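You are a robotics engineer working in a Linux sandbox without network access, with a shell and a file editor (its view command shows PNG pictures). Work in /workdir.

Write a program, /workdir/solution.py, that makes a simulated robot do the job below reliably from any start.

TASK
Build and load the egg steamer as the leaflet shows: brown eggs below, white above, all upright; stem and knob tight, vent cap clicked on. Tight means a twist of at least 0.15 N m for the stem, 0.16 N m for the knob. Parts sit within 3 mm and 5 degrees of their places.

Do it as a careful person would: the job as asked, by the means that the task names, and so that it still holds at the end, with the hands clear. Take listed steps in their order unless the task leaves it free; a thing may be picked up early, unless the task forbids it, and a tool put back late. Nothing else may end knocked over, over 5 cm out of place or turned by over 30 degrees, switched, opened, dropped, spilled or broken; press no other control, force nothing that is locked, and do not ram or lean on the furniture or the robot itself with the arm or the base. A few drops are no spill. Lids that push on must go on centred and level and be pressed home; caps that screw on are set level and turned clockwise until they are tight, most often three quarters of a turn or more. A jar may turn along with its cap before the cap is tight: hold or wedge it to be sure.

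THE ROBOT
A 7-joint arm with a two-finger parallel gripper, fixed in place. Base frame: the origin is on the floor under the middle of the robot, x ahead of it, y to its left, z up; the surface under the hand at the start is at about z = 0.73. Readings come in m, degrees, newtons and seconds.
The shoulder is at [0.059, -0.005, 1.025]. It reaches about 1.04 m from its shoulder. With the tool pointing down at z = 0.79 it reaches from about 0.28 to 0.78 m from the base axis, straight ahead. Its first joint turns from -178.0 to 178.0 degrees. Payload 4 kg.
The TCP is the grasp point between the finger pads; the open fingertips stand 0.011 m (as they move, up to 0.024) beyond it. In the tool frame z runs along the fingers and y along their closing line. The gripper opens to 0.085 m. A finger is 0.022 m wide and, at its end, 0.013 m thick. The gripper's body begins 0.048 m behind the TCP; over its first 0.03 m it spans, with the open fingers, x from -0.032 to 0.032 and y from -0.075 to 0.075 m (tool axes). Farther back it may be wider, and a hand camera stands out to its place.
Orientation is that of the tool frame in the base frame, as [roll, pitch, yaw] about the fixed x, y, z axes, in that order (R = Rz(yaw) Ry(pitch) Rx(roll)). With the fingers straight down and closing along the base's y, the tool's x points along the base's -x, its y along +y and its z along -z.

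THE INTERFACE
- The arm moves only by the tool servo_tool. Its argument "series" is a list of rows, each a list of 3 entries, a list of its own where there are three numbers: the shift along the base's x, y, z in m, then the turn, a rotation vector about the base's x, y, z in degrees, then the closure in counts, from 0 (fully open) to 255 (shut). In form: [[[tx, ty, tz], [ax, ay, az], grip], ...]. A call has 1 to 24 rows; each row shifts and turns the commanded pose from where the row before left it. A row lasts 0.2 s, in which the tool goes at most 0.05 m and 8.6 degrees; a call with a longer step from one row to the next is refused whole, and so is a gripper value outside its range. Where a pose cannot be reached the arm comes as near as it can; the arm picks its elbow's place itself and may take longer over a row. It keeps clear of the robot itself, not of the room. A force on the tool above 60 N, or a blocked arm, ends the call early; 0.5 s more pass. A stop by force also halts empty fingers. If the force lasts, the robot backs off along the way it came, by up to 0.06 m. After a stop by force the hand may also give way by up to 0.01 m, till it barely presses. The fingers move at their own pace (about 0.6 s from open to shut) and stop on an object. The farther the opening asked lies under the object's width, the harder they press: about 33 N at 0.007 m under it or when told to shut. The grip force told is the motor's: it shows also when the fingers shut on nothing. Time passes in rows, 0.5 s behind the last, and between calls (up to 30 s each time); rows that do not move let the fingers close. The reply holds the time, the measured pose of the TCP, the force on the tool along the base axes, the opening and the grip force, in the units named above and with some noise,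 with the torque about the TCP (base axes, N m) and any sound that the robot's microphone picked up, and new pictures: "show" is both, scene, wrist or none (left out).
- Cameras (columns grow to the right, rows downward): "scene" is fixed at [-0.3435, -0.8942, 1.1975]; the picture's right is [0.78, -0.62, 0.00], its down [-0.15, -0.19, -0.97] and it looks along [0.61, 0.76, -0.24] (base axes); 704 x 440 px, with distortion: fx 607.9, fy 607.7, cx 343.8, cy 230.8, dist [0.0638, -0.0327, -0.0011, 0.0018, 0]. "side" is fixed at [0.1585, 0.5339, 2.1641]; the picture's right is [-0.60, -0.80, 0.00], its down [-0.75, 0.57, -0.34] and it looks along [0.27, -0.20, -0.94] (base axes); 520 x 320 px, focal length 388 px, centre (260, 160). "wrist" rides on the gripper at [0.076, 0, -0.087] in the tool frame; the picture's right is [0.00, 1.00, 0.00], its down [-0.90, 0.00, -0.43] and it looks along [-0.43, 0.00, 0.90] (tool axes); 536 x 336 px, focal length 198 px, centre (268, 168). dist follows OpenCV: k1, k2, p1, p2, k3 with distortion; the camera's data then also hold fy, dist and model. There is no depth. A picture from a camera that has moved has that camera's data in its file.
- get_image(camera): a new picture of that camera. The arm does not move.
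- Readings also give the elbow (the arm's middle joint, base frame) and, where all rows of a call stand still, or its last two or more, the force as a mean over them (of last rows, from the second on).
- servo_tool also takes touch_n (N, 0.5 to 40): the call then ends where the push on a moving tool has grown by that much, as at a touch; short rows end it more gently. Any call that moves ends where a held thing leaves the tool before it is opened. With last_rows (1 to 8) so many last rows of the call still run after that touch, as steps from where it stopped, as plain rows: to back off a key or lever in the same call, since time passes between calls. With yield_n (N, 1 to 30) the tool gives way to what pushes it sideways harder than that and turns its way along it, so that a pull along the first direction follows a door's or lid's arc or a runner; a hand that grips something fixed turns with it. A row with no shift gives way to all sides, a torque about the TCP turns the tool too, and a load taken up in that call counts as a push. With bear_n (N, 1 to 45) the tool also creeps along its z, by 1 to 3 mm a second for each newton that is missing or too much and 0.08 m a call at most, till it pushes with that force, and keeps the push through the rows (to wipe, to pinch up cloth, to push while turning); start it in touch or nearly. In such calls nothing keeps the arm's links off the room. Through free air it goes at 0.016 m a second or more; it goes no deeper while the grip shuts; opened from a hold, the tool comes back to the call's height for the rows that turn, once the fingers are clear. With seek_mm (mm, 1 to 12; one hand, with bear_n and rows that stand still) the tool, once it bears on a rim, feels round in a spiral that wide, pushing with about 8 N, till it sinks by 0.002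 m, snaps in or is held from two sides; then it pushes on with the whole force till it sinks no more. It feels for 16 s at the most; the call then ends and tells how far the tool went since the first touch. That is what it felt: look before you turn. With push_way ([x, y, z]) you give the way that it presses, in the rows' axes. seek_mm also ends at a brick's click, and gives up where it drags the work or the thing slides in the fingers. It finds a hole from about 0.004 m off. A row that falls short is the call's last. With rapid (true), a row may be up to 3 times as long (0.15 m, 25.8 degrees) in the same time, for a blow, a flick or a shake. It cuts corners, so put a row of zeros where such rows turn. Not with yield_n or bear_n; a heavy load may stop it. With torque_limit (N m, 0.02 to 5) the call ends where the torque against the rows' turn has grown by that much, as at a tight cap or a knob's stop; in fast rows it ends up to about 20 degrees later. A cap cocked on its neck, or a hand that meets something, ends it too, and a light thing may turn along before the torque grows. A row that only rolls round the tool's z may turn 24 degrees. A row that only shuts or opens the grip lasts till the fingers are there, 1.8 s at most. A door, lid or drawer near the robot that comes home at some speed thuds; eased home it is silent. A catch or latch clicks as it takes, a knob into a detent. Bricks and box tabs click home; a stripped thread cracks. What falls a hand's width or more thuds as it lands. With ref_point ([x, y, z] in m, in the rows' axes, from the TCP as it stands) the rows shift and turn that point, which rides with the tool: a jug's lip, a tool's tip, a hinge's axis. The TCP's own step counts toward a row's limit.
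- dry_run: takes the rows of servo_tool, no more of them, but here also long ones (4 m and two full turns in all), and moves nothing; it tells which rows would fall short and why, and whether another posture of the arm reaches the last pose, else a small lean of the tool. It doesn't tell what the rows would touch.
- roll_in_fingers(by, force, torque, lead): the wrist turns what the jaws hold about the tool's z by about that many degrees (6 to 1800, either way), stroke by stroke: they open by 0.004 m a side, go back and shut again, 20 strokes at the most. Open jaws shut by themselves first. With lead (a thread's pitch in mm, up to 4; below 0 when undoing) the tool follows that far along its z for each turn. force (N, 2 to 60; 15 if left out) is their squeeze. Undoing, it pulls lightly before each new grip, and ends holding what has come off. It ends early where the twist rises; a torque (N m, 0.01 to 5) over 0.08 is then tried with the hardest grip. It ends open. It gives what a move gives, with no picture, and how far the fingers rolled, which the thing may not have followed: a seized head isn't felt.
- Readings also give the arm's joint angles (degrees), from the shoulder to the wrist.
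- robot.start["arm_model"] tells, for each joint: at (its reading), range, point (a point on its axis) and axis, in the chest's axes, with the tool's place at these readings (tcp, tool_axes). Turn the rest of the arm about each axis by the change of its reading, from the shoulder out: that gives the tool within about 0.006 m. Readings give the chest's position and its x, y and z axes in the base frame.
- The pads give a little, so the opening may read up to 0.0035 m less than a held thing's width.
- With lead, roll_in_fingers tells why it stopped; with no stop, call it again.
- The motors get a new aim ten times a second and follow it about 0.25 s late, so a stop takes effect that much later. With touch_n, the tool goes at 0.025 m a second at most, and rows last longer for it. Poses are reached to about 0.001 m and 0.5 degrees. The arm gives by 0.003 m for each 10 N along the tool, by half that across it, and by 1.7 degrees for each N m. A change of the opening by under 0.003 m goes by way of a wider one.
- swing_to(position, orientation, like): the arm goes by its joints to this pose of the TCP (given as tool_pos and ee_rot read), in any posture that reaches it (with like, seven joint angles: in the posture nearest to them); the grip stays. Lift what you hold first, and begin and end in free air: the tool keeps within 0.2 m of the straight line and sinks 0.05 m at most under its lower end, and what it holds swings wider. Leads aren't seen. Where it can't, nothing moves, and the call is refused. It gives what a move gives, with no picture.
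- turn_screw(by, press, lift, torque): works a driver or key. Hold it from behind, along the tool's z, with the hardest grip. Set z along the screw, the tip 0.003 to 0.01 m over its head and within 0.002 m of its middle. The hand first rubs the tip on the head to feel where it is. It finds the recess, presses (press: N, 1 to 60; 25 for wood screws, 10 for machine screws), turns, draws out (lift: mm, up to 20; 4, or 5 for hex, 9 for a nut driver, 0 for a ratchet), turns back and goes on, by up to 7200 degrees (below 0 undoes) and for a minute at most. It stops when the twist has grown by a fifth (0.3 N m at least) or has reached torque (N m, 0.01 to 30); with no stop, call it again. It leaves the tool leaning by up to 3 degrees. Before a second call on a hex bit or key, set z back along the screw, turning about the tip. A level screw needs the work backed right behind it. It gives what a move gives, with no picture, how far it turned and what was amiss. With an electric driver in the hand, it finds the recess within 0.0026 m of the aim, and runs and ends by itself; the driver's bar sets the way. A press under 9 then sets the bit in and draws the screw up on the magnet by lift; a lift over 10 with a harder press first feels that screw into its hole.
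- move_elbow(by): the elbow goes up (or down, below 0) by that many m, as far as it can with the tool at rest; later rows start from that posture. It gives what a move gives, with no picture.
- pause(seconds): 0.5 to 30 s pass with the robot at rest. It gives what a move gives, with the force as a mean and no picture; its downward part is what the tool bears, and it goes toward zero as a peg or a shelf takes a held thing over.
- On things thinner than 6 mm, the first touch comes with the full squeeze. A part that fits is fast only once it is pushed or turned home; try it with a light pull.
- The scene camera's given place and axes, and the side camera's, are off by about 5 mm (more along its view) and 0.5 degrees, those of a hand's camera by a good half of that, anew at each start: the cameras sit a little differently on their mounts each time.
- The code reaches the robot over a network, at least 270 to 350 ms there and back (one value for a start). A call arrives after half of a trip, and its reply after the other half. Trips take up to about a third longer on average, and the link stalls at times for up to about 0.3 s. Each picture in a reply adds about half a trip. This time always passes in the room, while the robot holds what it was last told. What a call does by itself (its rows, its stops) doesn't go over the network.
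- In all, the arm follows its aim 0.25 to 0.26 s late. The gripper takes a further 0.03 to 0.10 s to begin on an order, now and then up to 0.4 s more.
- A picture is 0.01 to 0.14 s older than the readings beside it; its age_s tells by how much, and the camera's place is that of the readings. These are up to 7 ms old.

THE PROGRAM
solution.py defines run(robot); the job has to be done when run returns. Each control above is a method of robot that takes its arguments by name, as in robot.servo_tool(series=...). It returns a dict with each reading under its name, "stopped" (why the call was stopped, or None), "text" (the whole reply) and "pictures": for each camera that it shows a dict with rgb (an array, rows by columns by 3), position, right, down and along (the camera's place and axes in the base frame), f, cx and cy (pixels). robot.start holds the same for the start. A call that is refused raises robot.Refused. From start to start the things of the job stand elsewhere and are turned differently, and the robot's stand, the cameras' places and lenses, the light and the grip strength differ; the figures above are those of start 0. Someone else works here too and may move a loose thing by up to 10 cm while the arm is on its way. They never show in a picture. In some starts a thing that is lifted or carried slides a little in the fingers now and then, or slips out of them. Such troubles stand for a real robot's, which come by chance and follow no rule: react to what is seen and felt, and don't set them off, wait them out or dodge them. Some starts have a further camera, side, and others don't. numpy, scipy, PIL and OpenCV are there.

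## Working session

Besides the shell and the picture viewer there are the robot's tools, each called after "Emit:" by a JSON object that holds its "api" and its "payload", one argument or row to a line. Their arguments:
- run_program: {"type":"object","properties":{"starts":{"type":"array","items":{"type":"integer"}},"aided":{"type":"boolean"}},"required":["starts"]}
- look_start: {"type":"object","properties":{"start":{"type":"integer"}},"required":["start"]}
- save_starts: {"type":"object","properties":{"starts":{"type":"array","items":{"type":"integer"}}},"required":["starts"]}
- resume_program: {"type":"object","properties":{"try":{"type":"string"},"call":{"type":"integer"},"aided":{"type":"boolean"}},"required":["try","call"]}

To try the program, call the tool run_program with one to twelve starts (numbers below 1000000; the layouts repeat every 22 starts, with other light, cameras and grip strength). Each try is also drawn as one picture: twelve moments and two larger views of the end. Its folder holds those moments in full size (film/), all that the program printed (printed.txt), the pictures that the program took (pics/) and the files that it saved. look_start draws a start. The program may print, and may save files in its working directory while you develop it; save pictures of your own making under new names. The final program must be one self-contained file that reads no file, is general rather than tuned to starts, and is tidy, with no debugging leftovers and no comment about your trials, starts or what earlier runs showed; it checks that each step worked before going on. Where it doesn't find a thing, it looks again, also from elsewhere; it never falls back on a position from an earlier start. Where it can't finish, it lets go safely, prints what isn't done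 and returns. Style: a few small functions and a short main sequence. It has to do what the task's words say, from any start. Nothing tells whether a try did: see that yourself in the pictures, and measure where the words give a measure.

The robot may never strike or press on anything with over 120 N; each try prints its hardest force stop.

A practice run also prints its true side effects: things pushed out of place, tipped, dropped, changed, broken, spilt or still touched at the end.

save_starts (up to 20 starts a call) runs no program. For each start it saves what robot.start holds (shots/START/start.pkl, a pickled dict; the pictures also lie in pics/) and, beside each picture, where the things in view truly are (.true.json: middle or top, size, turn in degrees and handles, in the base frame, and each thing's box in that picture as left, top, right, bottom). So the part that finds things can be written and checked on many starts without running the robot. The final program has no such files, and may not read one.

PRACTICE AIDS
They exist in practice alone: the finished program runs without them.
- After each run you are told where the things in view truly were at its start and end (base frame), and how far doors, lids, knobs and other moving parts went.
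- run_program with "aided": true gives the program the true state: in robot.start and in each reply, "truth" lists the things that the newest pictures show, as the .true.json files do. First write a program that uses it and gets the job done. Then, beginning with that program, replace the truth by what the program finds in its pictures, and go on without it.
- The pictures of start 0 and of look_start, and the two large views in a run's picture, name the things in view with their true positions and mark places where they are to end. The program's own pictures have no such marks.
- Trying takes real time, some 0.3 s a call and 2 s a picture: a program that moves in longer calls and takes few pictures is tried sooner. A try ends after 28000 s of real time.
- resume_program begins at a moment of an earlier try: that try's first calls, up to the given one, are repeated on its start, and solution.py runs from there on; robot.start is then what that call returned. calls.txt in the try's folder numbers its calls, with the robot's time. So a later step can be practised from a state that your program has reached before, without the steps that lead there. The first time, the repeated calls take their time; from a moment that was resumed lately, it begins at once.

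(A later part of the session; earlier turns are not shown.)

```bash
cd /workdir && ls && wc -l src/*.py && cat src/job.py
```

```text
build.sh
cal0.py
dev.py
edit.py
kin.py
last.py
lib0.py
lib1.py
m18.npy
meas1.py
mont.py
pics
resume.py
runs
shots
solution.py
src
src_v2
src_v3
start0
t1.py
t10.py
t11.py
t12.py
t13.py
t14.py
t15.py
t16.py
t17.py
t18.py
t19.py
t2.py
t20.py
t21.py
t22.py
t3.py
t4.py
t5.py
t6.py
t7.py
t8.py
t9.py
truth.py
v
vis0.py
  163 src/arm.py
   42 src/collect.py
   85 src/debug.py
  530 src/job.py
  116 src/shapes.py
  205 src/vision.py
 1141 total


# ---------------------------------------------------------------- handling

CEILING = 0.185   # over the table: nothing that stands on it reaches this high
LIFT = 0.06       # the upright part of every approach
SPARE = 0.016     # how much wider than a thing the fingers open


def limit(cost):
    """Leaves small costs as they are and makes those over 1 prohibitive."""
    return cost + 100 * max(cost - 1, 0)


def adopt(things, measured):
    for thing, new in zip(things, measured):
        thing.pos, thing.axes = new.pos, new.axes
    return True


class Cell:
    """The arm, what it holds and what is known of the table."""

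    def __init__(self, robot):
        self.arm, self.camera = Arm(robot), Camera()
        self.things, self.built, self.overview = [], [], []
        self.held = self.in_hand = self.source = None

    def loose(self, kind):
        return [thing for thing in self.things if thing.kind is kind and thing not in self.built]

    def besides(self, things):
        return [other for other in self.things if other not in things and other is not self.held]

    def base(self):
        """The uppermost large part of the steamer."""
        return [thing for thing in self.built if thing.kind in LARGE][-1]

    def group(self, thing):
        """The thing and those that are seen to move with it."""
        if thing not in self.built:
            return [thing]
        rest = self.built[self.built.index(self.base()):] if self.base().kind is DOME else self.built
        return [thing] + [other for other in rest if other is not thing]

    def carried(self):
        """The held thing where the hand now has it."""
        arm, thing = self.arm, self.held
        if arm.reply["finger_force"] < 3:
            raise Trouble(f"the {thing.kind.name} has left the fingers")
        thing.pos, thing.axes = arm.pos + arm.axes @ self.in_hand.pos, arm.axes @ self.in_hand.axes
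        return thing

    def picture(self):
        arm = self.arm
        picture = arm.robot.get_image(camera="wrist")["pictures"]["wrist"]
        return View(picture, self.camera, [arm.pos + piece @ arm.axes.T for piece in finger_pieces(arm.width)])

    # ---- free travel

    def cruise(self):
        """The height of the TCP at which hand and load clear everything."""
        top = max([self.camera.table + CEILING] + [thing.pos[2] + CEILING for thing in self.built if thing.kind is DOME])
        return top + (self.held.kind.grip[1] + 0.04 if self.held else 0.025)

    def raised(self, pos, axes):
        """The place at cruising height behind the tool."""
        return pos + axes[:, 2] * min((self.cruise() - pos[2]) / axes[2, 2], 0)

    def travel(self, pos, axes):
        """Up, across and down along the tool's axis to a pose in free air."""
        arm = self.arm
        start, end = (self.raised(arm.pos, arm.axes), arm.axes), (self.raised(pos, axes), axes)
        arm.move(route((arm.pos, arm.axes), start) + route(start, end))
        if abs(arm.reply["joint angles"][2]) > 40 or np.linalg.norm(arm.pos - end[0]) > 0.03:
            arm.swing(*end)
        arm.go(pos, axes)

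    def withdraw(self):
        self.arm.go(self.arm.pos + LIFT * UP, within=0.02)

    def look(self, target, heading, side):
        """A picture with the target to one side, the camera turned by `heading` from outward."""
        height, poses = max(self.cruise(), target[2] + 0.12), []
        for tilt in range(0, 45, 10):
            axes = hand_axes(azimuth(target) + heading, tilt, azimuth(target))
            ray, pos = axes @ [-0.1, side, 1.0], target - axes @ CAMERA
            poses.append((pos + ray * (height - pos[2]) / ray[2], axes, tilt / 200))
        pos, axes, _ = min(poses, key=lambda pose: strain(*pose[:2]) + pose[2])
        self.travel(pos, axes)
        return self.picture().past([self.carried()] if self.held else [])

    # ---- finding things

    def find(self, kind, views, known, least, middle=(0.2, 0.0), extent=0.9):
        """Loose things of this kind besides the known ones: on the table or, for eggs, on the upper rack."""
        heights, found = [self.camera.table + (0.026 if kind in EGGS else 0)], []
        if kind in EGGS:
            heights += [seats(rack)[0][2] for rack in self.built if rack.kind is RACK][1:]
        for height in heights:
            model = Thing(kind, np.append(middle, height), np.eye(3))
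            found += [things[0] for things in search([model], views, known + found, extent, least)]
        return found

    def missing(self):
        return [kind for kind in LARGE + SMALL for _ in range(kind.count - sum(thing.kind is kind for thing in self.things))]

    def stock_up(self, views):
        for kind in dict.fromkeys(self.missing()):
            self.things += self.find(kind, views, self.besides([]), kind.seen)[:self.missing().count(kind)]

    def hunt(self):
        """Looks over the work area, from one place after another, until every thing is known."""
        angles = [azimuth(thing.pos) for thing in self.things]
        angles, self.overview = np.linspace(min(angles) - 5, max(angles) + 5, 5), []
        for radius, height, tilt in ((0.5, 0.35, 25), (0.42, 0.26, 8), (0.64, 0.33, 25)):
            angles = angles[::-1]
            for angle in angles:
                self.travel(radius * level(angle) + [*SHOULDER[:2], self.camera.table + height], hand_axes(angle, tilt))
                self.overview.append(self.picture())
            self.stock_up(self.overview)
            if not self.missing():
                return
        raise Trouble("not found: " + ", ".join(kind.name for kind in self.missing()))

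    def survey(self):
        """Finds the table's colour and height, the camera's true mount and all the parts."""
        arm, camera, views, self.things = self.arm, self.camera, [], []
        arm.go(np.append(arm.pos[:2], max(arm.pos[2], 1.06)))
        for angle in np.arange(75.0, -76.0, -30.0):
            arm.swing(0.45 * level(angle) + [*SHOULDER[:2], 1.15], hand_axes(angle, 27))
            views.append(self.picture())
        racks = self.find(RACK, views, [], RACK.seen / 2)
        if not racks:
            raise Trouble("no rack in sight")
        rack = min(racks[:2], key=lambda thing: np.hypot(*thing.pos[:2]))
        views += [self.look(rack.pos, *place) for place in ((-90, -0.4), (-90, 0.4), (0, 0), (90, -0.4), (90, 0.4))]
        quality, (rack,) = fit([rack], views, [0.01, 0.01, 0.01, 0, 0, 5], (), (8, 5, 3, 2, 1.5, 1.5), camera)
        if quality < 0.7:
            raise Trouble("the camera could not be checked against a rack")
        around = [sample(view.rgb, view.project(rack.place(lathe((0.1, 0))))) for view in views[-5:]]
        camera.table, camera.table_colour = rack.pos[2], np.median(np.vstack(around), 0)
        for view in views:
            view.sort_colours()
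        self.stock_up(views)
        self.hunt()
        self.overview += views
        self.built = self.loose(PAN)

    def measure(self, things, views, loose, lenience=1.0):
        """Fits the things, as one body, near where they were; tells whether they were seen there."""
        quality, fitted = fit(things, views, loose, self.besides(things))
        return quality > lenience * min(thing.kind.seen for thing in things) and adopt(things, fitted)

    def update(self, thing, views):
        """Finds the thing where it was or else nearby; tells whether it was seen."""
        group = self.group(thing)
        if self.measure(group, views, looseness(thing.kind)):
            return True
        known, least = self.besides(group), min(part.kind.seen for part in group)
        if thing in self.built:
            found = search(group, views, known, 0.15, least)
        else:
            found = [[other] for other in self.find(thing.kind, views, known, least, thing.pos[:2], 0.15)]
        return bool(found) and adopt(group, found[0])

    def locate(self, thing):
        """Finds the thing and its neighbours anew from close by; returns the views."""
        sides, views = (0.9, -0.9) if self.held and self.held.kind in (RACK, DOME) else (0.4, -0.4), []
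        for heading in (0, 70, -70):
            views += [self.look(thing.centre(), heading, side) for side in sides]
            if self.update(thing, views):
                for other in self.besides(self.built + [thing]):
                    if other.gap(thing.pos) < 0.15 and all(view.shows(other) for view in views):
                        self.update(other, views)
                return views
        if thing not in self.built:
            self.things.remove(thing)
        raise Trouble(f"the {thing.kind.name} is not to be seen")

    def confirm(self, thing, views):
        """A last look before the hand goes down: at how the held thing sits, and whether this one has stayed."""
        view, group, before = self.picture(), self.group(thing), thing.pos
        if self.held:
            self.check_hold(view)
            view = view.past([self.carried()])
        if not self.measure(group, [view], looseness(thing.kind, 0.002, 1), 0.75) or np.linalg.norm(thing.pos - before) > 0.004:
            raise Trouble(f"the {thing.kind.name} is not where it was")
        self.measure(group, views + [view], looseness(thing.kind, 0.003, 4))
        if thing.kind is RACK and thing in self.built:
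            self.measure([thing], views + [view], looseness(RACK, 0.001, 1))

    def check_hold(self, view):
        """Measures how the thing now sits between the fingers, in which it may have slid."""
        thing, arm, best = self.carried(), self.arm, 0.4
        for slide in box((0, 0.007, -0.007), (0,), (0, 0.007, -0.007, 0.014)):
            guess = moved([thing], arm.axes @ slide, np.eye(3))
            quality, (seen,) = fit(guess, [view], [0.002, 0.0005, 0.002, 2, 3, 1], (), (12, 8, 5, 3, 2, 1.5), frame=arm.axes)
            if quality > best:
                best, self.in_hand = quality + 0.1, Thing(thing.kind, (seen.pos - arm.pos) @ arm.axes, arm.axes.T @ seen.axes)
            best = max(best, 0.5)

    # ---- picking and placing

    def awkward(self, pos, axes, points, obstacles):
        """The cost of a low pose: the arm's strain on the way there and how near the hand comes to things."""
        hand = pos + points @ axes.T
        gap = min([thing.gap(hand).min() for thing in obstacles] + [1.0])
        reach = max(strain(p, axes) for p in (pos, pos + LIFT * UP, self.raised(pos + LIFT * UP, axes)))
        return limit(reach) + limit(max(0.016 - gap, 0) ** 2 / 0.012**2)

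    def obstacles(self, thing, pos):
        """What the hand must keep clear of with the thing at `pos`; what lies right under that does not count."""
        return [other for other in self.besides([thing]) if other.gap(pos) < 0.2
                and (other.kind in EGGS or np.linalg.norm((other.pos - pos)[:2]) > 0.01)]

    def plan_grasp(self, thing, views):
        """The way of the hand that suits the arm, the neighbours and whatever else is seen to stand there."""
        points, axis = hand_points(thing.kind.grip[0] + SPARE), thing.axes[:, 2]
        obstacles, plans = self.obstacles(thing, thing.pos), []
        for heading in bearing(axis) + np.arange(0.0, 360.0, 10.0):
            for tilt in range(-40, 41, 10):
                axes = hand_axes(heading, tilt)
                pos = grasp_point(thing, axes)
                cost = (tilt / 60) ** 2 + (between(axes[:, 2], -axis) / 60) ** 2 + 40 * (axes[:, 1] @ axis) ** 2
                plans.append((cost + self.awkward(pos, axes, points, obstacles), pos, axes))
        plans = sorted(plans, key=lambda plan: plan[0])[:80]

        def clutter(pos, axes):
            low = pos + points @ axes.T
            flat, seen = share(self.overview + views, "flat", low[np.argsort(low[:, 2])[:200]])
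            return 5 * np.mean((seen > 0.9) & (flat * seen < 0.9))

        if np.linalg.norm((thing.pos - self.base().pos)[:2]) > 0.1:
            plans = [(cost + clutter(pos, axes), pos, axes) for cost, pos, axes in plans]
        cost, _, axes = min(plans, key=lambda plan: plan[0])
        if cost > 40:
            raise Trouble(f"there is no room to take the {thing.kind.name}")
        return axes

    def reach(self, thing, axes, views):
        """Brings the open fingers round the thing."""
        arm = self.arm
        arm.fingers(thing.kind.grip[0] + SPARE)
        self.travel(grasp_point(thing, axes) + LIFT * UP, axes)
        self.confirm(thing, views)
        pos = grasp_point(thing, arm.axes)
        if arm.feel(pos + 0.003 * UP, 5):
            raise Trouble(f"the hand met something at the {thing.kind.name}")
        arm.settle(pos)

    def clasp(self, kind, squeeze=0.008):
        arm = self.arm
        arm.fingers(kind.grip[0] - (0.0045 if kind in EGGS else squeeze))
        if arm.reply["finger_force"] < 5 or abs(arm.width - kind.grip[0]) > 0.004:
            raise Trouble(f"the fingers did not get the {kind.name}")

    def fetch(self, kind):
        """Takes a loose thing of this kind into the hand, unless one is there already."""
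        if self.held:
            return self.carried()
        if not self.loose(kind):
            self.hunt()
        arm, thing = self.arm, min(self.loose(kind), key=lambda thing: np.hypot(*thing.pos[:2]) - (thing.tilt() > 15))
        views = self.locate(thing)
        self.reach(thing, self.plan_grasp(thing, views), views)
        self.clasp(kind)
        self.held, self.source = thing, (arm.pos, arm.axes)
        self.in_hand = Thing(kind, (thing.pos - arm.pos) @ arm.axes, arm.axes.T @ thing.axes)
        self.in_hand.pos -= self.in_hand.place(kind.grip[1] * UP) * [0, 1, 0]
        arm.go(arm.pos + LIFT * UP)
        return self.carried()

    def upright(self, yaw, part=1.0):
        """Axes of the hand that stand the held thing upright, or a part of the way, and turn it to `yaw`."""
        thing = self.carried()
        lean = spin(part * turn_onto(thing.axes[:, 2], UP))
        return spin((yaw - bearing((lean @ thing.axes)[:, 0])) * UP) @ lean @ self.arm.axes

    def plan_place(self, seats, yaws, parts=(1.0,)):
        """The best of the seats for the held thing, the way of the hand there and how much of its tilt that undoes."""
        thing, plans = self.carried(), []
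        points = hand_points(thing.kind.grip[0] + SPARE)
        for index, seat in enumerate(seats):
            obstacles = self.obstacles(thing, seat)
            for part in parts:
                for yaw in yaws:
                    axes, left = self.upright(yaw, part), (1 - part) * thing.tilt()
                    cost = (left > 0) + left / 20 + max(between(axes[:, 2], -UP) - (43 if thing.kind in EGGS else 60), 0)
                    cost += np.linalg.norm(turn_of(axes @ self.arm.axes.T)) / 1000
                    if thing.kind is WHITE:   # it is hard to see against the floor
                        cost += 0.5 * max(axes[:, 0] @ level(azimuth(seat)), 0)
                    cost += self.awkward(seat - axes @ self.in_hand.pos, axes, points, obstacles)
                    plans.append((cost, index, axes, part))
        cost, *plan = min(plans, key=lambda plan: plan[0])
        if cost > 40:
            raise Trouble(f"there is no room to set the {thing.kind.name} down")
        return plan

    def release(self):
        self.arm.fingers(self.carried().kind.grip[0] + SPARE)
        self.held = None

    def recover(self):
        """Gets the hand clear after a step has failed, and looks for what has fallen from it."""
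        arm, fallen = self.arm, None
        if self.held and arm.reply["finger_force"] < 3:
            fallen, self.held = self.held, None
        if not self.held:
            arm.fingers(min(arm.width + 0.01, 0.085))
        if arm.pos[2] < self.cruise() - 0.02:
            self.withdraw()
        if fallen:
            fallen.pos = np.append(arm.pos[:2], self.camera.table - 0.03)
            self.locate(fallen)

    def put_back(self):
        """Sets the held thing down where it came from."""
        pos, axes = self.source
        self.travel(pos + LIFT * UP, axes)
        self.arm.feel(pos - 0.01 * UP, 3)
        self.release()
        self.withdraw()


# ---------------------------------------------------------------- the steps of the leaflet

DRAG = 1.3   # degrees by which tightening turns a rack along


def set_on(cell, kind, top, seat):
    """Lowers a part over the steamer's middle from the height `top` to the height `seat` over its base part."""
    arm, base, pan = cell.arm, cell.base(), cell.built[0]
    views = cell.locate(base)
    thing = cell.fetch(kind)
    _, axes, _ = cell.plan_place([base.place(seat * UP)], bearing(pan.axes[:, 0]) + np.arange(0.0, 360.0, kind.period or 15))
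    spot = base.place((top + 0.03) * UP) - axes @ cell.in_hand.pos
    if kind in (RACK, DOME):
        spot = cell.raised(spot, axes)
        beside = [spot + side * (spot[2] + 0.09 - base.pos[2]) * axes[:, 1] for side in (0.7, -0.7)]
        spot = min(beside, key=lambda pos: limit(strain(pos, axes)) + np.linalg.norm(pos - arm.pos))
    cell.travel(spot, axes)
    cell.confirm(base, views)
    yaw = bearing(cell.carried().axes[:, 0])
    axes = cell.upright(yaw + wrap(bearing(pan.axes[:, 0]) + DRAG - yaw, kind.period) if kind.period else yaw)
    if kind in (RACK, DOME):
        arm.go(np.append((base.pos - axes @ cell.in_hand.pos)[:2], spot[2]), axes)
    arm.go(base.place((top + 0.006) * UP) - axes @ cell.in_hand.pos, axes)
    arm.settle(base.place((top + 0.003) * UP), cell.in_hand.pos)
    lower(cell, base.pos[2] + seat)
    cell.release()
    thing.pos, thing.axes = base.place(seat * UP), spin(bearing(thing.axes[:, 0]) * UP)
    cell.built.append(thing)
    cell.withdraw()


def lower(cell, height):
    """Lowers the held part until it rests at this height; where it catches, pushes lightly and then feels round."""
    arm = cell.arm
    for remedy in ({}, {}, dict(seek_mm=3), None):
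        if not arm.feel(arm.pos - (cell.carried().pos[2] - height + 0.012) * UP, 3, 0.0015):
            break
        if abs(cell.carried().pos[2] - height) > 0.003:
            cell.check_hold(cell.picture())
        if abs(cell.carried().pos[2] - height) < 0.003:
            return
        if remedy is not None:
            arm.stay(3, bear_n=8, push_way=[0, 0, -1], **remedy)
            arm.move([(arm.pos + 0.003 * UP, arm.axes)])
    raise Trouble(f"the {cell.held.kind.name} did not come to rest in its place")


def inspect(cell):
    """Measures the steamer from all round; returns the views."""
    base = cell.base()
    views = [cell.look(base.pos, heading, side) for heading in (-60, 60) for side in (0.5, -0.5)]
    if not cell.update(base, views):
        raise Trouble("the steamer is not to be seen")
    for thing in (cell.built[0], base):
        cell.measure([thing], views, [0.001, 0.001, 0, 0, 0, 3])
    return views


def align(cell):
    """Turns the rack that was set on last until its holes lie toward the pan's handles as the leaflet shows."""
    arm, pan, rack = cell.arm, cell.built[0], cell.base()
    for allowed in (1.3, 1.3, 1.6, 2.0, 2.5):
        views = inspect(cell)
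        turn = wrap(bearing(pan.axes[:, 0]) + DRAG - bearing(rack.axes[:, 0]), RACK.period)
        if abs(turn) < allowed:
            return
        cell.reach(rack, hand_axes(azimuth(rack.pos)), views)
        cell.clasp(RACK)
        arm.go(arm.pos, spin(turn * UP) @ arm.axes)
        rack.axes = spin(turn * UP) @ rack.axes
        arm.fingers(RACK.grip[0] + SPARE)
        cell.withdraw()
    raise Trouble("the rack does not stay in line with the pan")


def tighten(cell, torque):
    """Runs the part that was set on last down its thread, then twists it tight while pressing the pan onto the table."""
    arm, part = cell.arm, cell.built[-1]
    cell.reach(part, hand_axes(azimuth(part.pos)), cell.locate(cell.base()))
    for _ in range(5):
        if arm.read(arm.robot.roll_in_fingers(by=1800, force=15, torque=0.08, lead=1.25)):
            cell.clasp(part.kind, 0.012)
            arm.stay(3, bear_n=9)
            stopped = arm.follow([(arm.pos, spin(-angle * UP) @ arm.axes) for angle in range(1, 25)], torque_limit=torque)
            arm.fingers(part.kind.grip[0] + SPARE)
            if stopped and "torque" in stopped:
                part.pos = cell.base().place(0.022 * UP)
                cell.withdraw()
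                inspect(cell)
                return
            torque = max(torque - 0.02, 0.19)
    raise Trouble(f"the {part.kind.name} did not get tight")


def seats(rack):
    return [rack.place(hole + 0.0138 * UP) for hole in HOLES]


def seat_egg(cell, kind):
    """Sets an egg into a free hole of the upper rack so far, as upright as the hand can."""
    arm, rack = cell.arm, cell.base()
    views = cell.locate(rack)
    egg = cell.fetch(kind)
    free = [k for k, seat in enumerate(seats(rack)) if all(other.gap(seat) > 0.01 for other in cell.besides([]))]
    parts = (1.0, 0.9, 0.8, 0.7, 0.6, 0.5, 0.4) if egg.tilt() > 15 else (1.0,)
    index, axes, part = cell.plan_place([seats(rack)[k] for k in free], np.arange(0.0, 360.0, 15.0), parts)
    cell.travel(seats(rack)[free[index]] + LIFT * UP - axes @ cell.in_hand.pos, axes)
    cell.confirm(rack, views)
    if part == 1.0:
        axes = cell.upright(bearing(cell.carried().axes[:, 0]))
    lean = axes @ cell.in_hand.axes[:, 2]
    seat = seats(rack)[free[index]] + 0.0046 * lean[2] * lean * [1, 1, 0]
    arm.go(seat + 0.02 * UP - axes @ cell.in_hand.pos, axes)
    if not arm.feel(seat + 0.005 * UP - arm.axes @ cell.in_hand.pos, 3, 0.002):
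        arm.settle(seat + 0.003 * UP, cell.in_hand.pos)
    if not arm.feel(arm.pos - 0.009 * UP, 2, 0.0006) or np.linalg.norm(cell.carried().pos - seat) > 0.005:
        raise Trouble(f"the {kind.name} did not come to rest in its hole")
    cell.release()
    if part == 1.0:
        cell.built.append(egg)
    cell.withdraw()


def load_eggs(cell, kind):
    """Fills the upper rack so far with eggs, and sets those anew that do not stand upright in their holes."""
    def eggs():
        return [thing for thing in cell.built if thing.kind is kind]

    for _ in range(12):
        if len(eggs()) < kind.count:
            attempt(cell, seat_egg, kind)
        if len(eggs()) == kind.count:
            views = inspect(cell)
            for egg in eggs():
                seen = cell.measure([egg], views, looseness(kind, 0.003))
                if not seen or egg.tilt() > 4.5 or min(np.linalg.norm(egg.pos - seat) for seat in seats(cell.base())) > 0.003:
                    cell.built.remove(egg)
            if len(eggs()) == kind.count:
                return
    raise Trouble(f"the {kind.name}s do not all stand upright")


def press_cap(cell):
    """Presses the cap home with the shut fingertips; if it is not heard to snap, tries it with a light pull."""
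    arm, cap = cell.arm, cell.built[-1]
    axes, top = hand_axes(azimuth(cap.pos)), cap.place((0.015 + fingertip(0.0)) * UP)
    cell.travel(top + 0.03 * UP, axes)
    arm.fingers(0.0)
    arm.settle(top + 0.008 * UP)
    if not arm.feel(top - 0.006 * UP, 3, 0.001):
        raise Trouble("the vent cap is not on the dome")
    arm.heard = ""
    arm.stay(8, bear_n=22)
    cell.withdraw()
    if "snap" not in arm.heard or True:
        cell.reach(cap, axes, [])
        cell.clasp(CAP)
        start, before = arm.pos, arm.force()
        arm.feel(start + 0.003 * UP, 8, 0.0005)
        pull = before - arm.force()
        arm.feel(start - 0.002 * UP, 5, 0.0005)
        arm.fingers(CAP.grip[0] + SPARE)
        cell.withdraw()
        if pull < 1.2:
            raise Trouble("the vent cap has not clicked on")


STEPS = [
    ("finding the parts", Cell.survey),
    ("lower rack", set_on, RACK, 0.054, 0.02),
    ("lining up the lower rack", align),
    ("stem", set_on, STEM, 0.034, 0.026),
    ("tightening the stem", tighten, 0.24),
    ("brown eggs", load_eggs, BROWN),
    ("upper rack", set_on, RACK, 0.1, 0.067),
    ("lining up the upper rack", align),
    ("knob", set_on, KNOB, 0.033, 0.029),
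    ("tightening the knob", tighten, 0.21),
    ("white eggs", load_eggs, WHITE),
    ("dome", set_on, DOME, 0.049, -0.065),
    ("vent cap", set_on, CAP, 0.16, 0.1535),
    ("pressing the vent cap home", press_cap),
]


def attempt(cell, step, *details):
    for left in (3, 2, 1, 0):
        try:
            return step(cell, *details)
        except (Trouble, cell.arm.robot.Refused) as trouble:
            print(f"{trouble}; {'trying again' if left else 'giving up'}")
            cell.recover()
    raise Trouble("a step kept failing")


def run(robot):
    cell, todo = Cell(robot), list(STEPS)
    try:
        while todo:
            attempt(cell, *todo[0][1:])
            todo.pop(0)
    except (Trouble, robot.Refused):
        print("Not done:", ", ".join(step[0] for step in todo))
        if cell.held:
            cell.put_back()
```

```bash
cd /workdir && cat src/arm.py && cat src/shapes.py
```

```text
"""Builds and loads the egg steamer, guided by the hand camera and by touch."""
from copy import copy
from dataclasses import dataclass

import cv2
import numpy as np
from scipy.spatial.transform import Rotation

UP = np.array([0.0, 0.0, 1.0])
SHOULDER = np.array([0.06, 0.0, 1.025])
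UPPER_ARM, FOREARM, HAND = 0.42, 0.314, 0.3095
CAMERA = np.array([0.076, 0.0, -0.087])


class Trouble(Exception):
    """A step did not work."""


def wrap(angle, period=360):
    return (angle + period / 2) % period - period / 2


def unit(v):
    return v / np.maximum(np.linalg.norm(v, axis=-1, keepdims=True), 1e-12)


def level(angle):
    a = np.radians(angle)
    return np.stack([np.cos(a), np.sin(a), np.zeros_like(a)], -1)


def bearing(v):
    return np.degrees(np.arctan2(v[..., 1], v[..., 0]))


def azimuth(p):
    return bearing(p - SHOULDER)


def between(a, b):
    return np.degrees(np.arctan2(np.linalg.norm(np.cross(a, b), axis=-1), (a * b).sum(-1)))


def spin(vector):
    return Rotation.from_rotvec(vector, degrees=True).as_matrix()


def turn_of(axes):
    return Rotation.from_matrix(axes).as_rotvec(degrees=True)


def turn_onto(a, b):
    return unit(np.cross(a, b)) * between(a, b)


def hand_axes(heading, tilt=0.0, toward=None):
    """Fingers down with the camera toward `heading`, then tilted to point toward `toward`."""
    toward = heading if toward is None else toward
    return spin(tilt * level(toward - 90.0)) @ spin(heading * UP) @ np.diag([1.0, -1.0, -1.0])


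# ---------------------------------------------------------------- the arm

def joints(pos, axes):
    """The wrist's distance and the joint angles of the plain elbow-up posture."""
    wrist = pos - HAND * axes[:, 2] - SHOULDER
    far = np.linalg.norm(wrist)
    span = np.clip(far, 0.15, UPPER_ARM + FOREARM - 1e-6)
    shoulder = between(wrist, UP) - np.degrees(np.arccos((UPPER_ARM**2 + span**2 - FOREARM**2) / (2 * UPPER_ARM * span)))
    elbow = np.degrees(np.arccos((span**2 - UPPER_ARM**2 - FOREARM**2) / (2 * UPPER_ARM * FOREARM)))
    hinge = level(bearing(wrist) + 90.0)
    forearm = spin((shoulder + elbow) * hinge) @ UP
    bend = unit(np.cross(forearm, axes[:, 2]))
    roll = np.degrees(np.arctan2(np.cross(hinge, bend) @ forearm, hinge @ bend))
    twist = np.degrees(np.arctan2(bend @ axes[:, 0], -bend @ axes[:, 1]))
    return far, np.array([bearing(wrist), shoulder, 0.0, elbow, roll, between(forearm, axes[:, 2]), twist])


def strain(pos, axes):
    """0 for an easy pose, 1 or more for one at the limits of the arm."""
    far, q = joints(pos, axes)
    over = [(far - 0.68) / 0.045, (0.33 - far) / 0.07, (40 - q[5]) / 25, (q[5] - 95) / 18,
            (abs(q[4]) - 40) / 50, (abs(q[6]) - 110) / 55]
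    return float((np.maximum(over, 0) ** 2).sum())


def route(start, end):
    """Poses that ease from one pose to another round the robot, never through the wrist's stop."""
    ends = []
    for pos, axes in (start, end):
        own = spin(-azimuth(pos) * UP) @ axes
        lean = turn_onto(-UP, own[:, 2])
        ends.append([np.hypot(*(pos - SHOULDER)[:2]), azimuth(pos), pos[2], bearing(spin(-lean) @ own[:, 0]), *lean])
    a, b = np.array(ends)
    length = np.linalg.norm((b - a)[:3] * [1, np.radians(max(a[0], b[0])), 1])
    turn = abs(b[1] - a[1] + b[3] - a[3]) + np.linalg.norm((b - a)[4:]) + abs(b[1] - a[1]) * 0.6
    count = int(max(length / 0.03, turn / 5.3)) + 1
    share = np.linspace(0, 1, count + 1)[1:, None]
    return [(c[0] * level(c[1]) + [*SHOULDER[:2], c[2]], spin(c[1] * UP) @ spin(c[4:]) @ hand_axes(c[3]))
            for c in a + (b - a) * share**2 * (3 - 2 * share)]


class Arm:
    def __init__(self, robot):
        self.robot, self.grip, self.heard = robot, 0, ""
        self.read(robot.start)

    def read(self, reply):
        self.reply, self.width = reply, reply["width"]
        self.pos = np.array(reply["tool_pos"])
        self.axes = Rotation.from_euler("xyz", reply["ee_rot"], degrees=True).as_matrix()
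        self.heard += "".join(line for line in reply["text"].splitlines() if line.startswith("heard"))
        return reply["stopped"]

    def follow(self, poses, **options):
        """Runs through the poses; returns why the arm stopped early, if it did."""
        steps = [[(p - q).tolist(), turn_of(a @ b.T).tolist(), self.grip]
                 for (p, a), (q, b) in zip(poses, [(self.pos, self.axes)] + poses)]
        for first in range(0, len(steps), 24):
            stopped = self.read(self.robot.servo_tool(series=steps[first:first + 24], **options))
            if stopped:
                return stopped

    def move(self, poses):
        if self.follow(poses):
            raise Trouble(f"the arm was stopped ({self.reply['stopped']})")

    def stay(self, rows, **options):
        self.follow([(self.pos, self.axes)] * rows, **options)

    def go(self, pos, axes=None, within=0.006):
        axes = self.axes if axes is None else axes
        for _ in range(3):
            self.move(route((self.pos, self.axes), (pos, axes)))
            if np.linalg.norm(self.pos - pos) < within and np.linalg.norm(turn_of(self.axes @ axes.T)) < 2:
                return
        raise Trouble("the arm did not reach a pose")

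    def swing(self, pos, axes):
        self.read(self.robot.swing_to(position=pos.tolist(), like=joints(pos, axes)[1].tolist(),
                                      orientation=Rotation.from_matrix(axes).as_euler("xyz", degrees=True).tolist()))

    def fingers(self, width):
        self.grip = int(np.clip((0.0853 - width) / 0.000334, 0, 255))
        self.stay(1)

    def settle(self, target, point=np.zeros(3)):
        """Brings a point that rides with the tool closely onto the target."""
        for gain, within in zip((1.0, 0.8) + (0.6,) * 6, np.linspace(0.0004, 0.0008, 8)):
            miss = target - self.pos - self.axes @ point
            if np.linalg.norm(miss * [1, 1, 0.4]) < within:
                return
            self.move(route((self.pos, self.axes), (self.pos + gain * miss, self.axes)))

    def feel(self, pos, touch, step=0.004):
        """Goes straight toward `pos`; tells whether a touch ended that."""
        count = int(np.linalg.norm(pos - self.pos) / step) + 1
        return bool(self.follow([(p, self.axes) for p in np.linspace(self.pos, pos, count + 1)[1:]], touch_n=touch))

    def force(self):
        """The mean upward force on the tool at rest."""
        self.stay(8)
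        return self.reply["mean force"][2]


# ---------------------------------------------------------------- the parts and the hand

def lathe(*profile, at=(0, 0, 0)):
    """Points on a round body, from the (radius, height) pairs of its profile."""
    ring = level(np.arange(0, 360, 7.5))
    return np.vstack([radius * ring + height * UP + at for radius, height in profile])


def box(xs, ys, zs):
    return np.array([[x, y, z] for x in xs for y in ys for z in zs])


@dataclass(eq=False)
class Kind:
    """A kind of part. Heights are over its foot; an egg's are over its widest ring."""
    name: str
    colour: str
    count: int
    patch: tuple        # radius and height of the patch of that colour
    bodies: list        # the convex pieces whose outline is seen
    bulk: list          # what the hand must keep clear of: radius, bottom, top, rounding
    grip: tuple = ()    # width, height of the grasp, lowest height of the fingertips
    holes: list = ()
    period: int = 0     # the turn after which it looks the same, if it isn't round
    seen: float = 0.5   # the least share of its outline that must fit for it to count as seen


HOLES = [0.054 * level(angle) + 0.003 * UP for angle in (45.0, 135.0, 225.0, 315.0)]
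EGG = lathe(*[(np.cos(a) * (0.0214 - 0.0018 * np.sin(a)), 0.0023 + 0.028 * np.sin(a))
              for a in np.radians(np.linspace(-90, 90, 25))])
HANDLES = [box((side * 0.098, side * 0.1215), (-0.0244, 0.0244), (0.021, 0.026)) for side in (1, -1)]
GLASS = lathe((0.093, 0), (0.093, 0.09), (0.06, 0.125), (0.0156, 0.152))
PAN = Kind("pan", "steel", 1, (0.1, 0.03), [lathe((0.08, 0), (0.0999, 0.0342))] + HANDLES,
           [(0.012, 0, 0.054, 0)], period=180, seen=0.33)
RACK = Kind("rack", "yellow", 2, (0.084, 0.003), [lathe((0.084, 0.003))], [(0.013, 0, 0.022, 0)],
            (0.026, 0.015, 0.005), [lathe((0.0184, 0), at=hole) for hole in HOLES], 90)
STEM = Kind("stem", "black", 1, (0.011, 0.022), [lathe((0.0105, 0.001), (0.0105, 0.045))],
            [(0.011, 0, 0.045, 0), (0.004, 0, 0.078, 0)], (0.022, 0.031, 0.008))
KNOB = Kind("knob", "red", 1, (0.014, 0.011), [lathe((0.0137, 0.001), (0.0137, 0.0195))],
            [(0.014, 0, 0.021, 0)], (0.028, 0.013, 0.004))
CAP = Kind("vent cap", "green", 1, (0.015, 0.008), [lathe((0.0151, 0.001), (0.0151, 0.0135))],
           [(0.015, 0, 0.015, 0)], (0.03, 0.01, 0.003))
DOME = Kind("dome", "black", 1, (0.015, 0.142), [lathe((0.0156, 0.13), (0.0156, 0.152))],
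            [(0.093, -0.1, 0.13, 0.04), (0.016, 0, 0.16, 0)], (0.0314, 0.144, 0.132))
BROWN, WHITE = EGGS = [Kind(f"{colour} egg", colour, 4, (0.0215, 0.002), [EGG], [(0.022, -0.026, 0.031, 0.021)],
                            (0.0426, 0, -0.0105)) for colour in ("brown", "white")]
LARGE, SMALL = (RACK, PAN, DOME), (STEM, KNOB, CAP, BROWN, WHITE)


@dataclass(eq=False)
class Thing:
    kind: Kind
    pos: np.ndarray
    axes: np.ndarray

    def place(self, points):
        return self.pos + points @ self.axes.T

    def centre(self):
        return self.place(self.kind.bodies[0].mean(0))

    def tilt(self):
        return between(self.axes[:, 2], UP)

    def gap(self, points):
        """How far the points are from this thing."""
        own = (points - self.pos) @ self.axes
        out, height = np.hypot(own[..., 0], own[..., 1]), own[..., 2]
        gaps = [np.hypot(np.maximum(out - radius + rounding, 0),
                         np.maximum(abs(height - (top + bottom) / 2) - (top - bottom) / 2 + rounding, 0)) - rounding
                for radius, bottom, top, rounding in self.kind.bulk]
        if self.kind is PAN:
            gaps.append(np.hypot(np.maximum(abs(out - 0.097) - 0.003, 0), np.maximum(height - 0.035, 0)))
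            gaps.append(np.linalg.norm(np.maximum(abs(abs(own) - [0.11, 0, 0]) - [0.012, 0.025, 0.028], 0), axis=-1))
        return np.min(gaps, 0)


def moved(things, shift, turn):
    """Copies of the things, turned as one body about the first one's origin and shifted."""
    pivot = things[0].pos
    return [Thing(thing.kind, pivot + shift + turn @ (thing.pos - pivot), turn @ thing.axes) for thing in things]


def fingertip(width):
    """How far the fingertips stand beyond the TCP at this opening."""
    return np.sqrt(0.057**2 - (width / 2 - 0.0052) ** 2) - 0.0325


def finger_pieces(width):
    """The fingers and the palm as convex pieces in the tool's frame."""
    tip, half = fingertip(width), width / 2
    pieces = [box((-0.032, 0.032), (-0.045, 0.045), (-0.057, -0.078))]
    for side in (1, -1):
        pad = box((-0.011, 0.011), (side * half, side * (half + 0.013)), (tip, tip - 0.038))
        knuckle = box((-0.014, 0.014), (side * half, side * (half + 0.03)), (tip - 0.047,))
        root = box((-0.02, 0.02), (side * 0.01, side * (0.06 + width / 5.5)), (-0.06,))
        pieces += [pad, np.vstack([pad[1::2], knuckle, root])]
    return pieces


def hand_points(width):
    """Points all over the gripper, its camera and the wrist, in the tool's frame."""
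    pieces = finger_pieces(width) + [box((0.03, 0.095), (-0.045, 0.045), (-0.078, -0.115)),
                                     box((-0.04, 0.04), (-0.04, 0.04), (-0.09, -0.2))]
    points = np.vstack([(a + (b - a) * part) for piece in pieces for a in piece for b in piece for part in (0.25, 0.5)])
    return points[np.unique((points / 0.008).round(), axis=0, return_index=True)[1]]


def grasp_point(thing, axes):
    """Where the TCP goes so that the pads hold the thing and their tips stay over what it stands on."""
    width, height, floor = thing.kind.grip
    slant = np.radians(min(max(between(axes[:, 2], -UP), between(axes[:, 2], -thing.axes[:, 2])), 40))
    depth = min(0.015, (height - floor - 0.011 * np.sin(slant)) / np.cos(slant))
    return thing.place(height * UP) - axes[:, 2] * (fingertip(width) - depth)
```

```bash
cd /workdir && cat src/vision.py
```

```text
# ---------------------------------------------------------------- seeing

class Camera:
    """What is learnt about the hand camera and the table during the job."""

    def __init__(self):
        self.shift, self.turn = np.zeros(3), np.zeros(3)
        self.table, self.table_colour = 0.73, np.ones(3, np.float32)


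class View:
    """One picture of the hand camera."""

    def __init__(self, picture, camera, hidden=()):
        self.camera, self.rgb = camera, picture["rgb"].astype(np.float32)
        self.pos = np.array(picture["position"])
        self.axes = Rotation.from_matrix(np.array([picture[k] for k in ("right", "down", "along")]).T).as_matrix()
        self.focal, self.centre = picture["f"], np.array([picture["cx"], picture["cy"]]) - 0.5
        self.clear = self.cover(hidden)
        self.sort_colours()

    def project(self, points):
        own = ((points - self.pos) @ self.axes - self.camera.shift) @ spin(self.camera.turn)
        return self.centre + self.focal * own[..., :2] / np.maximum(own[..., 2:], 0.005)

    def cover(self, pieces):
        """1 where the picture is clear of these convex pieces, else 0."""
        clear = np.ones(self.rgb.shape[:2], np.uint8)
        for points in pieces:
            cv2.fillConvexPoly(clear, cv2.convexHull(self.project(points).round().astype(np.int32)), 0)
        return cv2.erode(clear, np.ones((7, 7), np.uint8)).astype(np.float32)

    def past(self, things):
        """This view without what the things hide."""
        view = copy(self)
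        view.clear = self.clear * self.cover([thing.place(GLASS if thing.kind is DOME else thing.kind.bodies[0])
                                              for thing in things])
        return view

    def in_front(self, thing, things):
        """Those of the things that may hide a part of this one: the higher ones, and nearer ones as high."""
        def before(there, here):
            nearer = np.linalg.norm(there - self.pos) < np.linalg.norm(here - self.pos)
            return np.linalg.norm(there - here) < 0.2 and there[2] - here[2] > (-0.008 if nearer else 0.008)

        return [other for other in things if other.kind is not PAN and before(other.centre(), thing.centre())]

    def shows(self, thing):
        return sample(self.clear, self.project(thing.place(thing.kind.bodies[0]))).mean() > 0.4

    def sort_colours(self):
        red, green, blue = cv2.split((cv2.GaussianBlur(self.rgb, (0, 0), 0.7) + 4) / (self.camera.table_colour + 4))
        warm, cold = np.log(red / green), np.log(blue / green)
        table = (abs(warm + 0.01) < 0.06) & (abs(cold + 0.02) < 0.08) & (green > 0.36)
        light = green / (np.median(green[table]) if table.sum() > 3000 else 1.0)
        grey = (np.hypot(warm - 0.11, cold - 0.07) < 0.11) & (warm + 0.5 * cold > 0.075) | (self.rgb.min(2) > 225)
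        colours = dict(
            flat=table | (cold < -0.65) | (cold > 0.25) & (warm < -0.15) & (warm > -0.6),
            steel=grey, white=grey * np.where(light > 0.9, 1.0, 0.5), black=(light < 0.33) & (cold < 0.3) | grey & (light < 0.6),
            yellow=(cold < -0.65) & (warm > 0.1), brown=(warm > 0.25) & (warm < 0.8) & (cold < -0.1) & (cold > -0.65),
            red=(warm > 0.35) & (cold > -0.13), green=(warm < -0.15) & (cold < -0.1))
        self.colours = {name: mask.astype(np.float16) for name, mask in colours.items()}


def sample(image, pixels):
    """The image's values at an array of pixel places; 0 outside it."""
    grid = pixels.astype(np.float32).reshape(len(pixels), -1, 2)
    values = cv2.remap(image.astype(np.float32, copy=False), grid, None, cv2.INTER_LINEAR)
    return values.reshape(pixels.shape[:-1] + image.shape[2:])


def share(views, colour, points):
    """For each point: the share of the views in which it has this colour, and how many views show it."""
    seen = hits = 0.0
    for view in views:
        pixels = view.project(points)
        clear = sample(view.clear, pixels)
        seen, hits = seen + clear, hits + clear * sample(view.colours[colour], pixels)
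    return hits / np.maximum(seen, 1e-3), seen


def outline(view, thing):
    """Points of the thing's own frame along its outline in this view, with the outward normals in the picture."""
    points, normals = [], []
    for piece, sign in [(p, 1) for p in thing.kind.bodies] + [(p, -1) for p in thing.kind.holes]:
        pixels = view.project(thing.place(piece))
        hull = cv2.convexHull(pixels.astype(np.float32), returnPoints=False)[:, 0]
        hull = np.append(hull, hull[0])
        sides = np.diff(pixels[hull], axis=0)
        ends = np.append(0, np.cumsum(np.linalg.norm(sides, axis=1)))
        marks = np.linspace(0, ends[-1], int(np.clip(ends[-1] / 2, 16, 150)), endpoint=False)
        points.append(np.stack([np.interp(marks, ends, piece[hull, k]) for k in range(3)], 1))
        normals.append(sign * unit(sides[np.searchsorted(ends, marks, "right") - 1, ::-1] * [1, -1]))
    return np.vstack(points), np.vstack(normals)


def find_edges(view, thing, reach):
    """Looks across the thing's outline for the edge of its colour, up to `reach` pixels either way."""
    points, normals = outline(view, thing)
    pixels = view.project(thing.place(points))
    steps = np.arange(-reach - 2.5, reach + 2.6, 0.5)
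    lines = pixels[:, None] + normals[:, None] * steps[:, None]
    shown = (sample(view.clear, lines)[:, 3:-3].min(1) > 0.99) & (thing.place(points)[:, 2] > thing.pos[2] - 0.012)
    rgb = sample(view.rgb, lines)
    own = sample(view.colours[thing.kind.colour], lines)
    if thing.kind is PAN:
        own = np.maximum(own, sample(view.colours["black"], lines))
    jump = np.linalg.norm(rgb[:, 6:-2] - rgb[:, 2:-6], axis=2)
    inside, outside = np.maximum(own[:, :-8], own[:, 2:-6]), own[:, 8:]
    peaks = (jump[:, 1:-1] > jump[:, :-2]) & (jump[:, 1:-1] >= jump[:, 2:])
    score = peaks * (np.sqrt(jump) * (0.2 + inside) * (1.05 - outside))[:, 1:-1]
    rows, best = np.arange(len(score)), score.argmax(1)
    a, b, c = (jump[rows, best + k] for k in range(3))
    offset = steps[best + 5] + 0.25 * (a - c) / np.minimum(a - 2 * b + c, -1e-6)
    found = shown & (score[rows, best] > 1.5) & (b > 9)
    return points[found], normals[found], (pixels + normals * offset[:, None])[found], shown.sum()


def fit(things, views, loose, around=(), reaches=(5, 3, 2, 1.5), camera=None, frame=np.eye(3)):
    """Moves the things, as one body, onto their edges in the views.

    Returns the share of their visible outline that then lies on an edge, and the moved things.
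    `loose` tells how far they may be off: along the frame's x, y, z in m and about them in degrees.
    The things `around` may hide them. With `camera`, the camera's mount is fitted too.
    """
    spread = np.append(loose, [0.003] * 3 + [0.4] * 3 if camera else [])
    state, mount = np.zeros(len(spread)), camera and (camera.shift, camera.turn)
    sights = [(view.past(view.in_front(thing, [*things, *around])), index)
              for view in views for index, thing in enumerate(things)]

    def changed(state):
        change = state * spread
        if camera:
            camera.shift, camera.turn = mount[0] + change[6:9], mount[1] + change[9:]
        return moved(things, frame @ change[:3], spin(frame @ change[3:6]))

    def misses(state):
        now = changed(state)
        return np.concatenate([((view.project(now[index].place(points)) - pixels) * normals).sum(1)
                               for (view, index), (points, normals, pixels, _) in zip(sights, edges)])

    for reach in reaches:
        edges = [find_edges(view, changed(state)[index], reach) for view, index in sights]
        slopes = np.stack([misses(state + step) - misses(state - step) for step in 0.01 * np.eye(len(state))], 1) / 0.02
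        for _ in range(4):
            miss = misses(state)
            weighted = slopes.T / (1 + (miss / (0.25 * reach)) ** 2) / 0.8**2
            state = state - np.linalg.solve(weighted @ slopes + np.eye(len(state)), weighted @ miss + state)
    return np.exp(-(misses(state) / 0.7) ** 2).sum() / max(sum(edge[3] for edge in edges), 20), changed(state)


def blobs(kind, views, middle, extent):
    """Places within `extent` of `middle`, and as high, where the views agree on the patch of such a thing."""
    cell, (radius, height) = 0.004, kind.patch
    steps = np.arange(-extent, extent, cell)
    grid = np.stack(np.meshgrid(middle[0] + steps, middle[1] + steps, middle[2]), -1)[:, :, 0]
    part, seen = share(views, kind.colour, grid + height * UP)
    part, seen = part.astype(np.float32), (seen > 0.9).astype(np.float32)
    size = int((radius + 0.024) / cell)
    apart = np.hypot(*np.mgrid[-size:size + 1, -size:size + 1]) * cell

    def mean(area):
        area = area.astype(np.float32)
        return cv2.filter2D(part * seen, -1, area) / np.maximum(cv2.filter2D(seen, -1, area), 0.5 * area.sum())

    score = mean(apart < max(0.7 * radius, radius - 0.005)) - mean(abs(apart - radius - 0.016) < 0.006)
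    peaks = (score > 0.25) & (score >= cv2.dilate(score, (apart < radius + 0.01).astype(np.uint8)))
    return grid[peaks][np.argsort(-score[peaks])][:40 if kind.colour == "black" else kind.count + 6]


def looseness(kind, shift=0.01, turn=10):
    """How far a thing that rests on something may be off: along x, y, z and about them."""
    return [shift, shift, 0.004, turn, turn, turn] if kind in EGGS else [shift, shift, 0.001, 0, 0, turn]


def lying(kind, spot, heading):
    """A thing that has fallen over where it stood."""
    axes, body = spin(90 * level(heading)), kind.bodies[0]
    height = kind.grip[0] / 2 + min(body[:, 2].min(), 0)
    return Thing(kind, spot + height * UP - axes @ body.mean(0), axes)


def examine(model, views, spot, around):
    """How well the things of the model explain the views when the first one is at `spot`, and those things."""
    kind, period = model[0].kind, max(thing.kind.period for thing in model)
    guesses = [moved(model, spot - model[0].pos, spin(turn * UP)) for turn in np.arange(0.0, period or 1, 15)]
    views = sorted((view for view in views if view.shows(guesses[0][0])), key=lambda v: np.linalg.norm(v.pos - spot))[:5]
    if len(views) < 2 or np.hypot(*spot[:2]) > 1.05:
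        return 0.0, None
    fits = [fit(guess, views, looseness(kind), around) for guess in guesses]
    if kind in SMALL and len(model) == 1 and (fits[0][0] < 0.75 or fits[0][1][0].tilt() > 12):
        fits += [fit([lying(kind, spot, heading)], views, looseness(kind, turn=20), around)
                 for heading in np.arange(0.0, 360.0, 60.0) if kind in EGGS or True]
    return max(fits, key=lambda result: result[0])


def search(model, views, known, extent, least):
    """Copies of the model that the views show within `extent` of it besides the known things, the surest first."""
    spots, found = blobs(model[0].kind, views, model[0].pos, extent), []
    for quality, things in sorted((examine(model, views, spot, known) for spot in spots), key=lambda result: -result[0]):
        if quality > least and all(other.gap(things[0].centre()) > 0.002 for other in known + [f[0] for f in found]):
            found.append(things)
    return found
```

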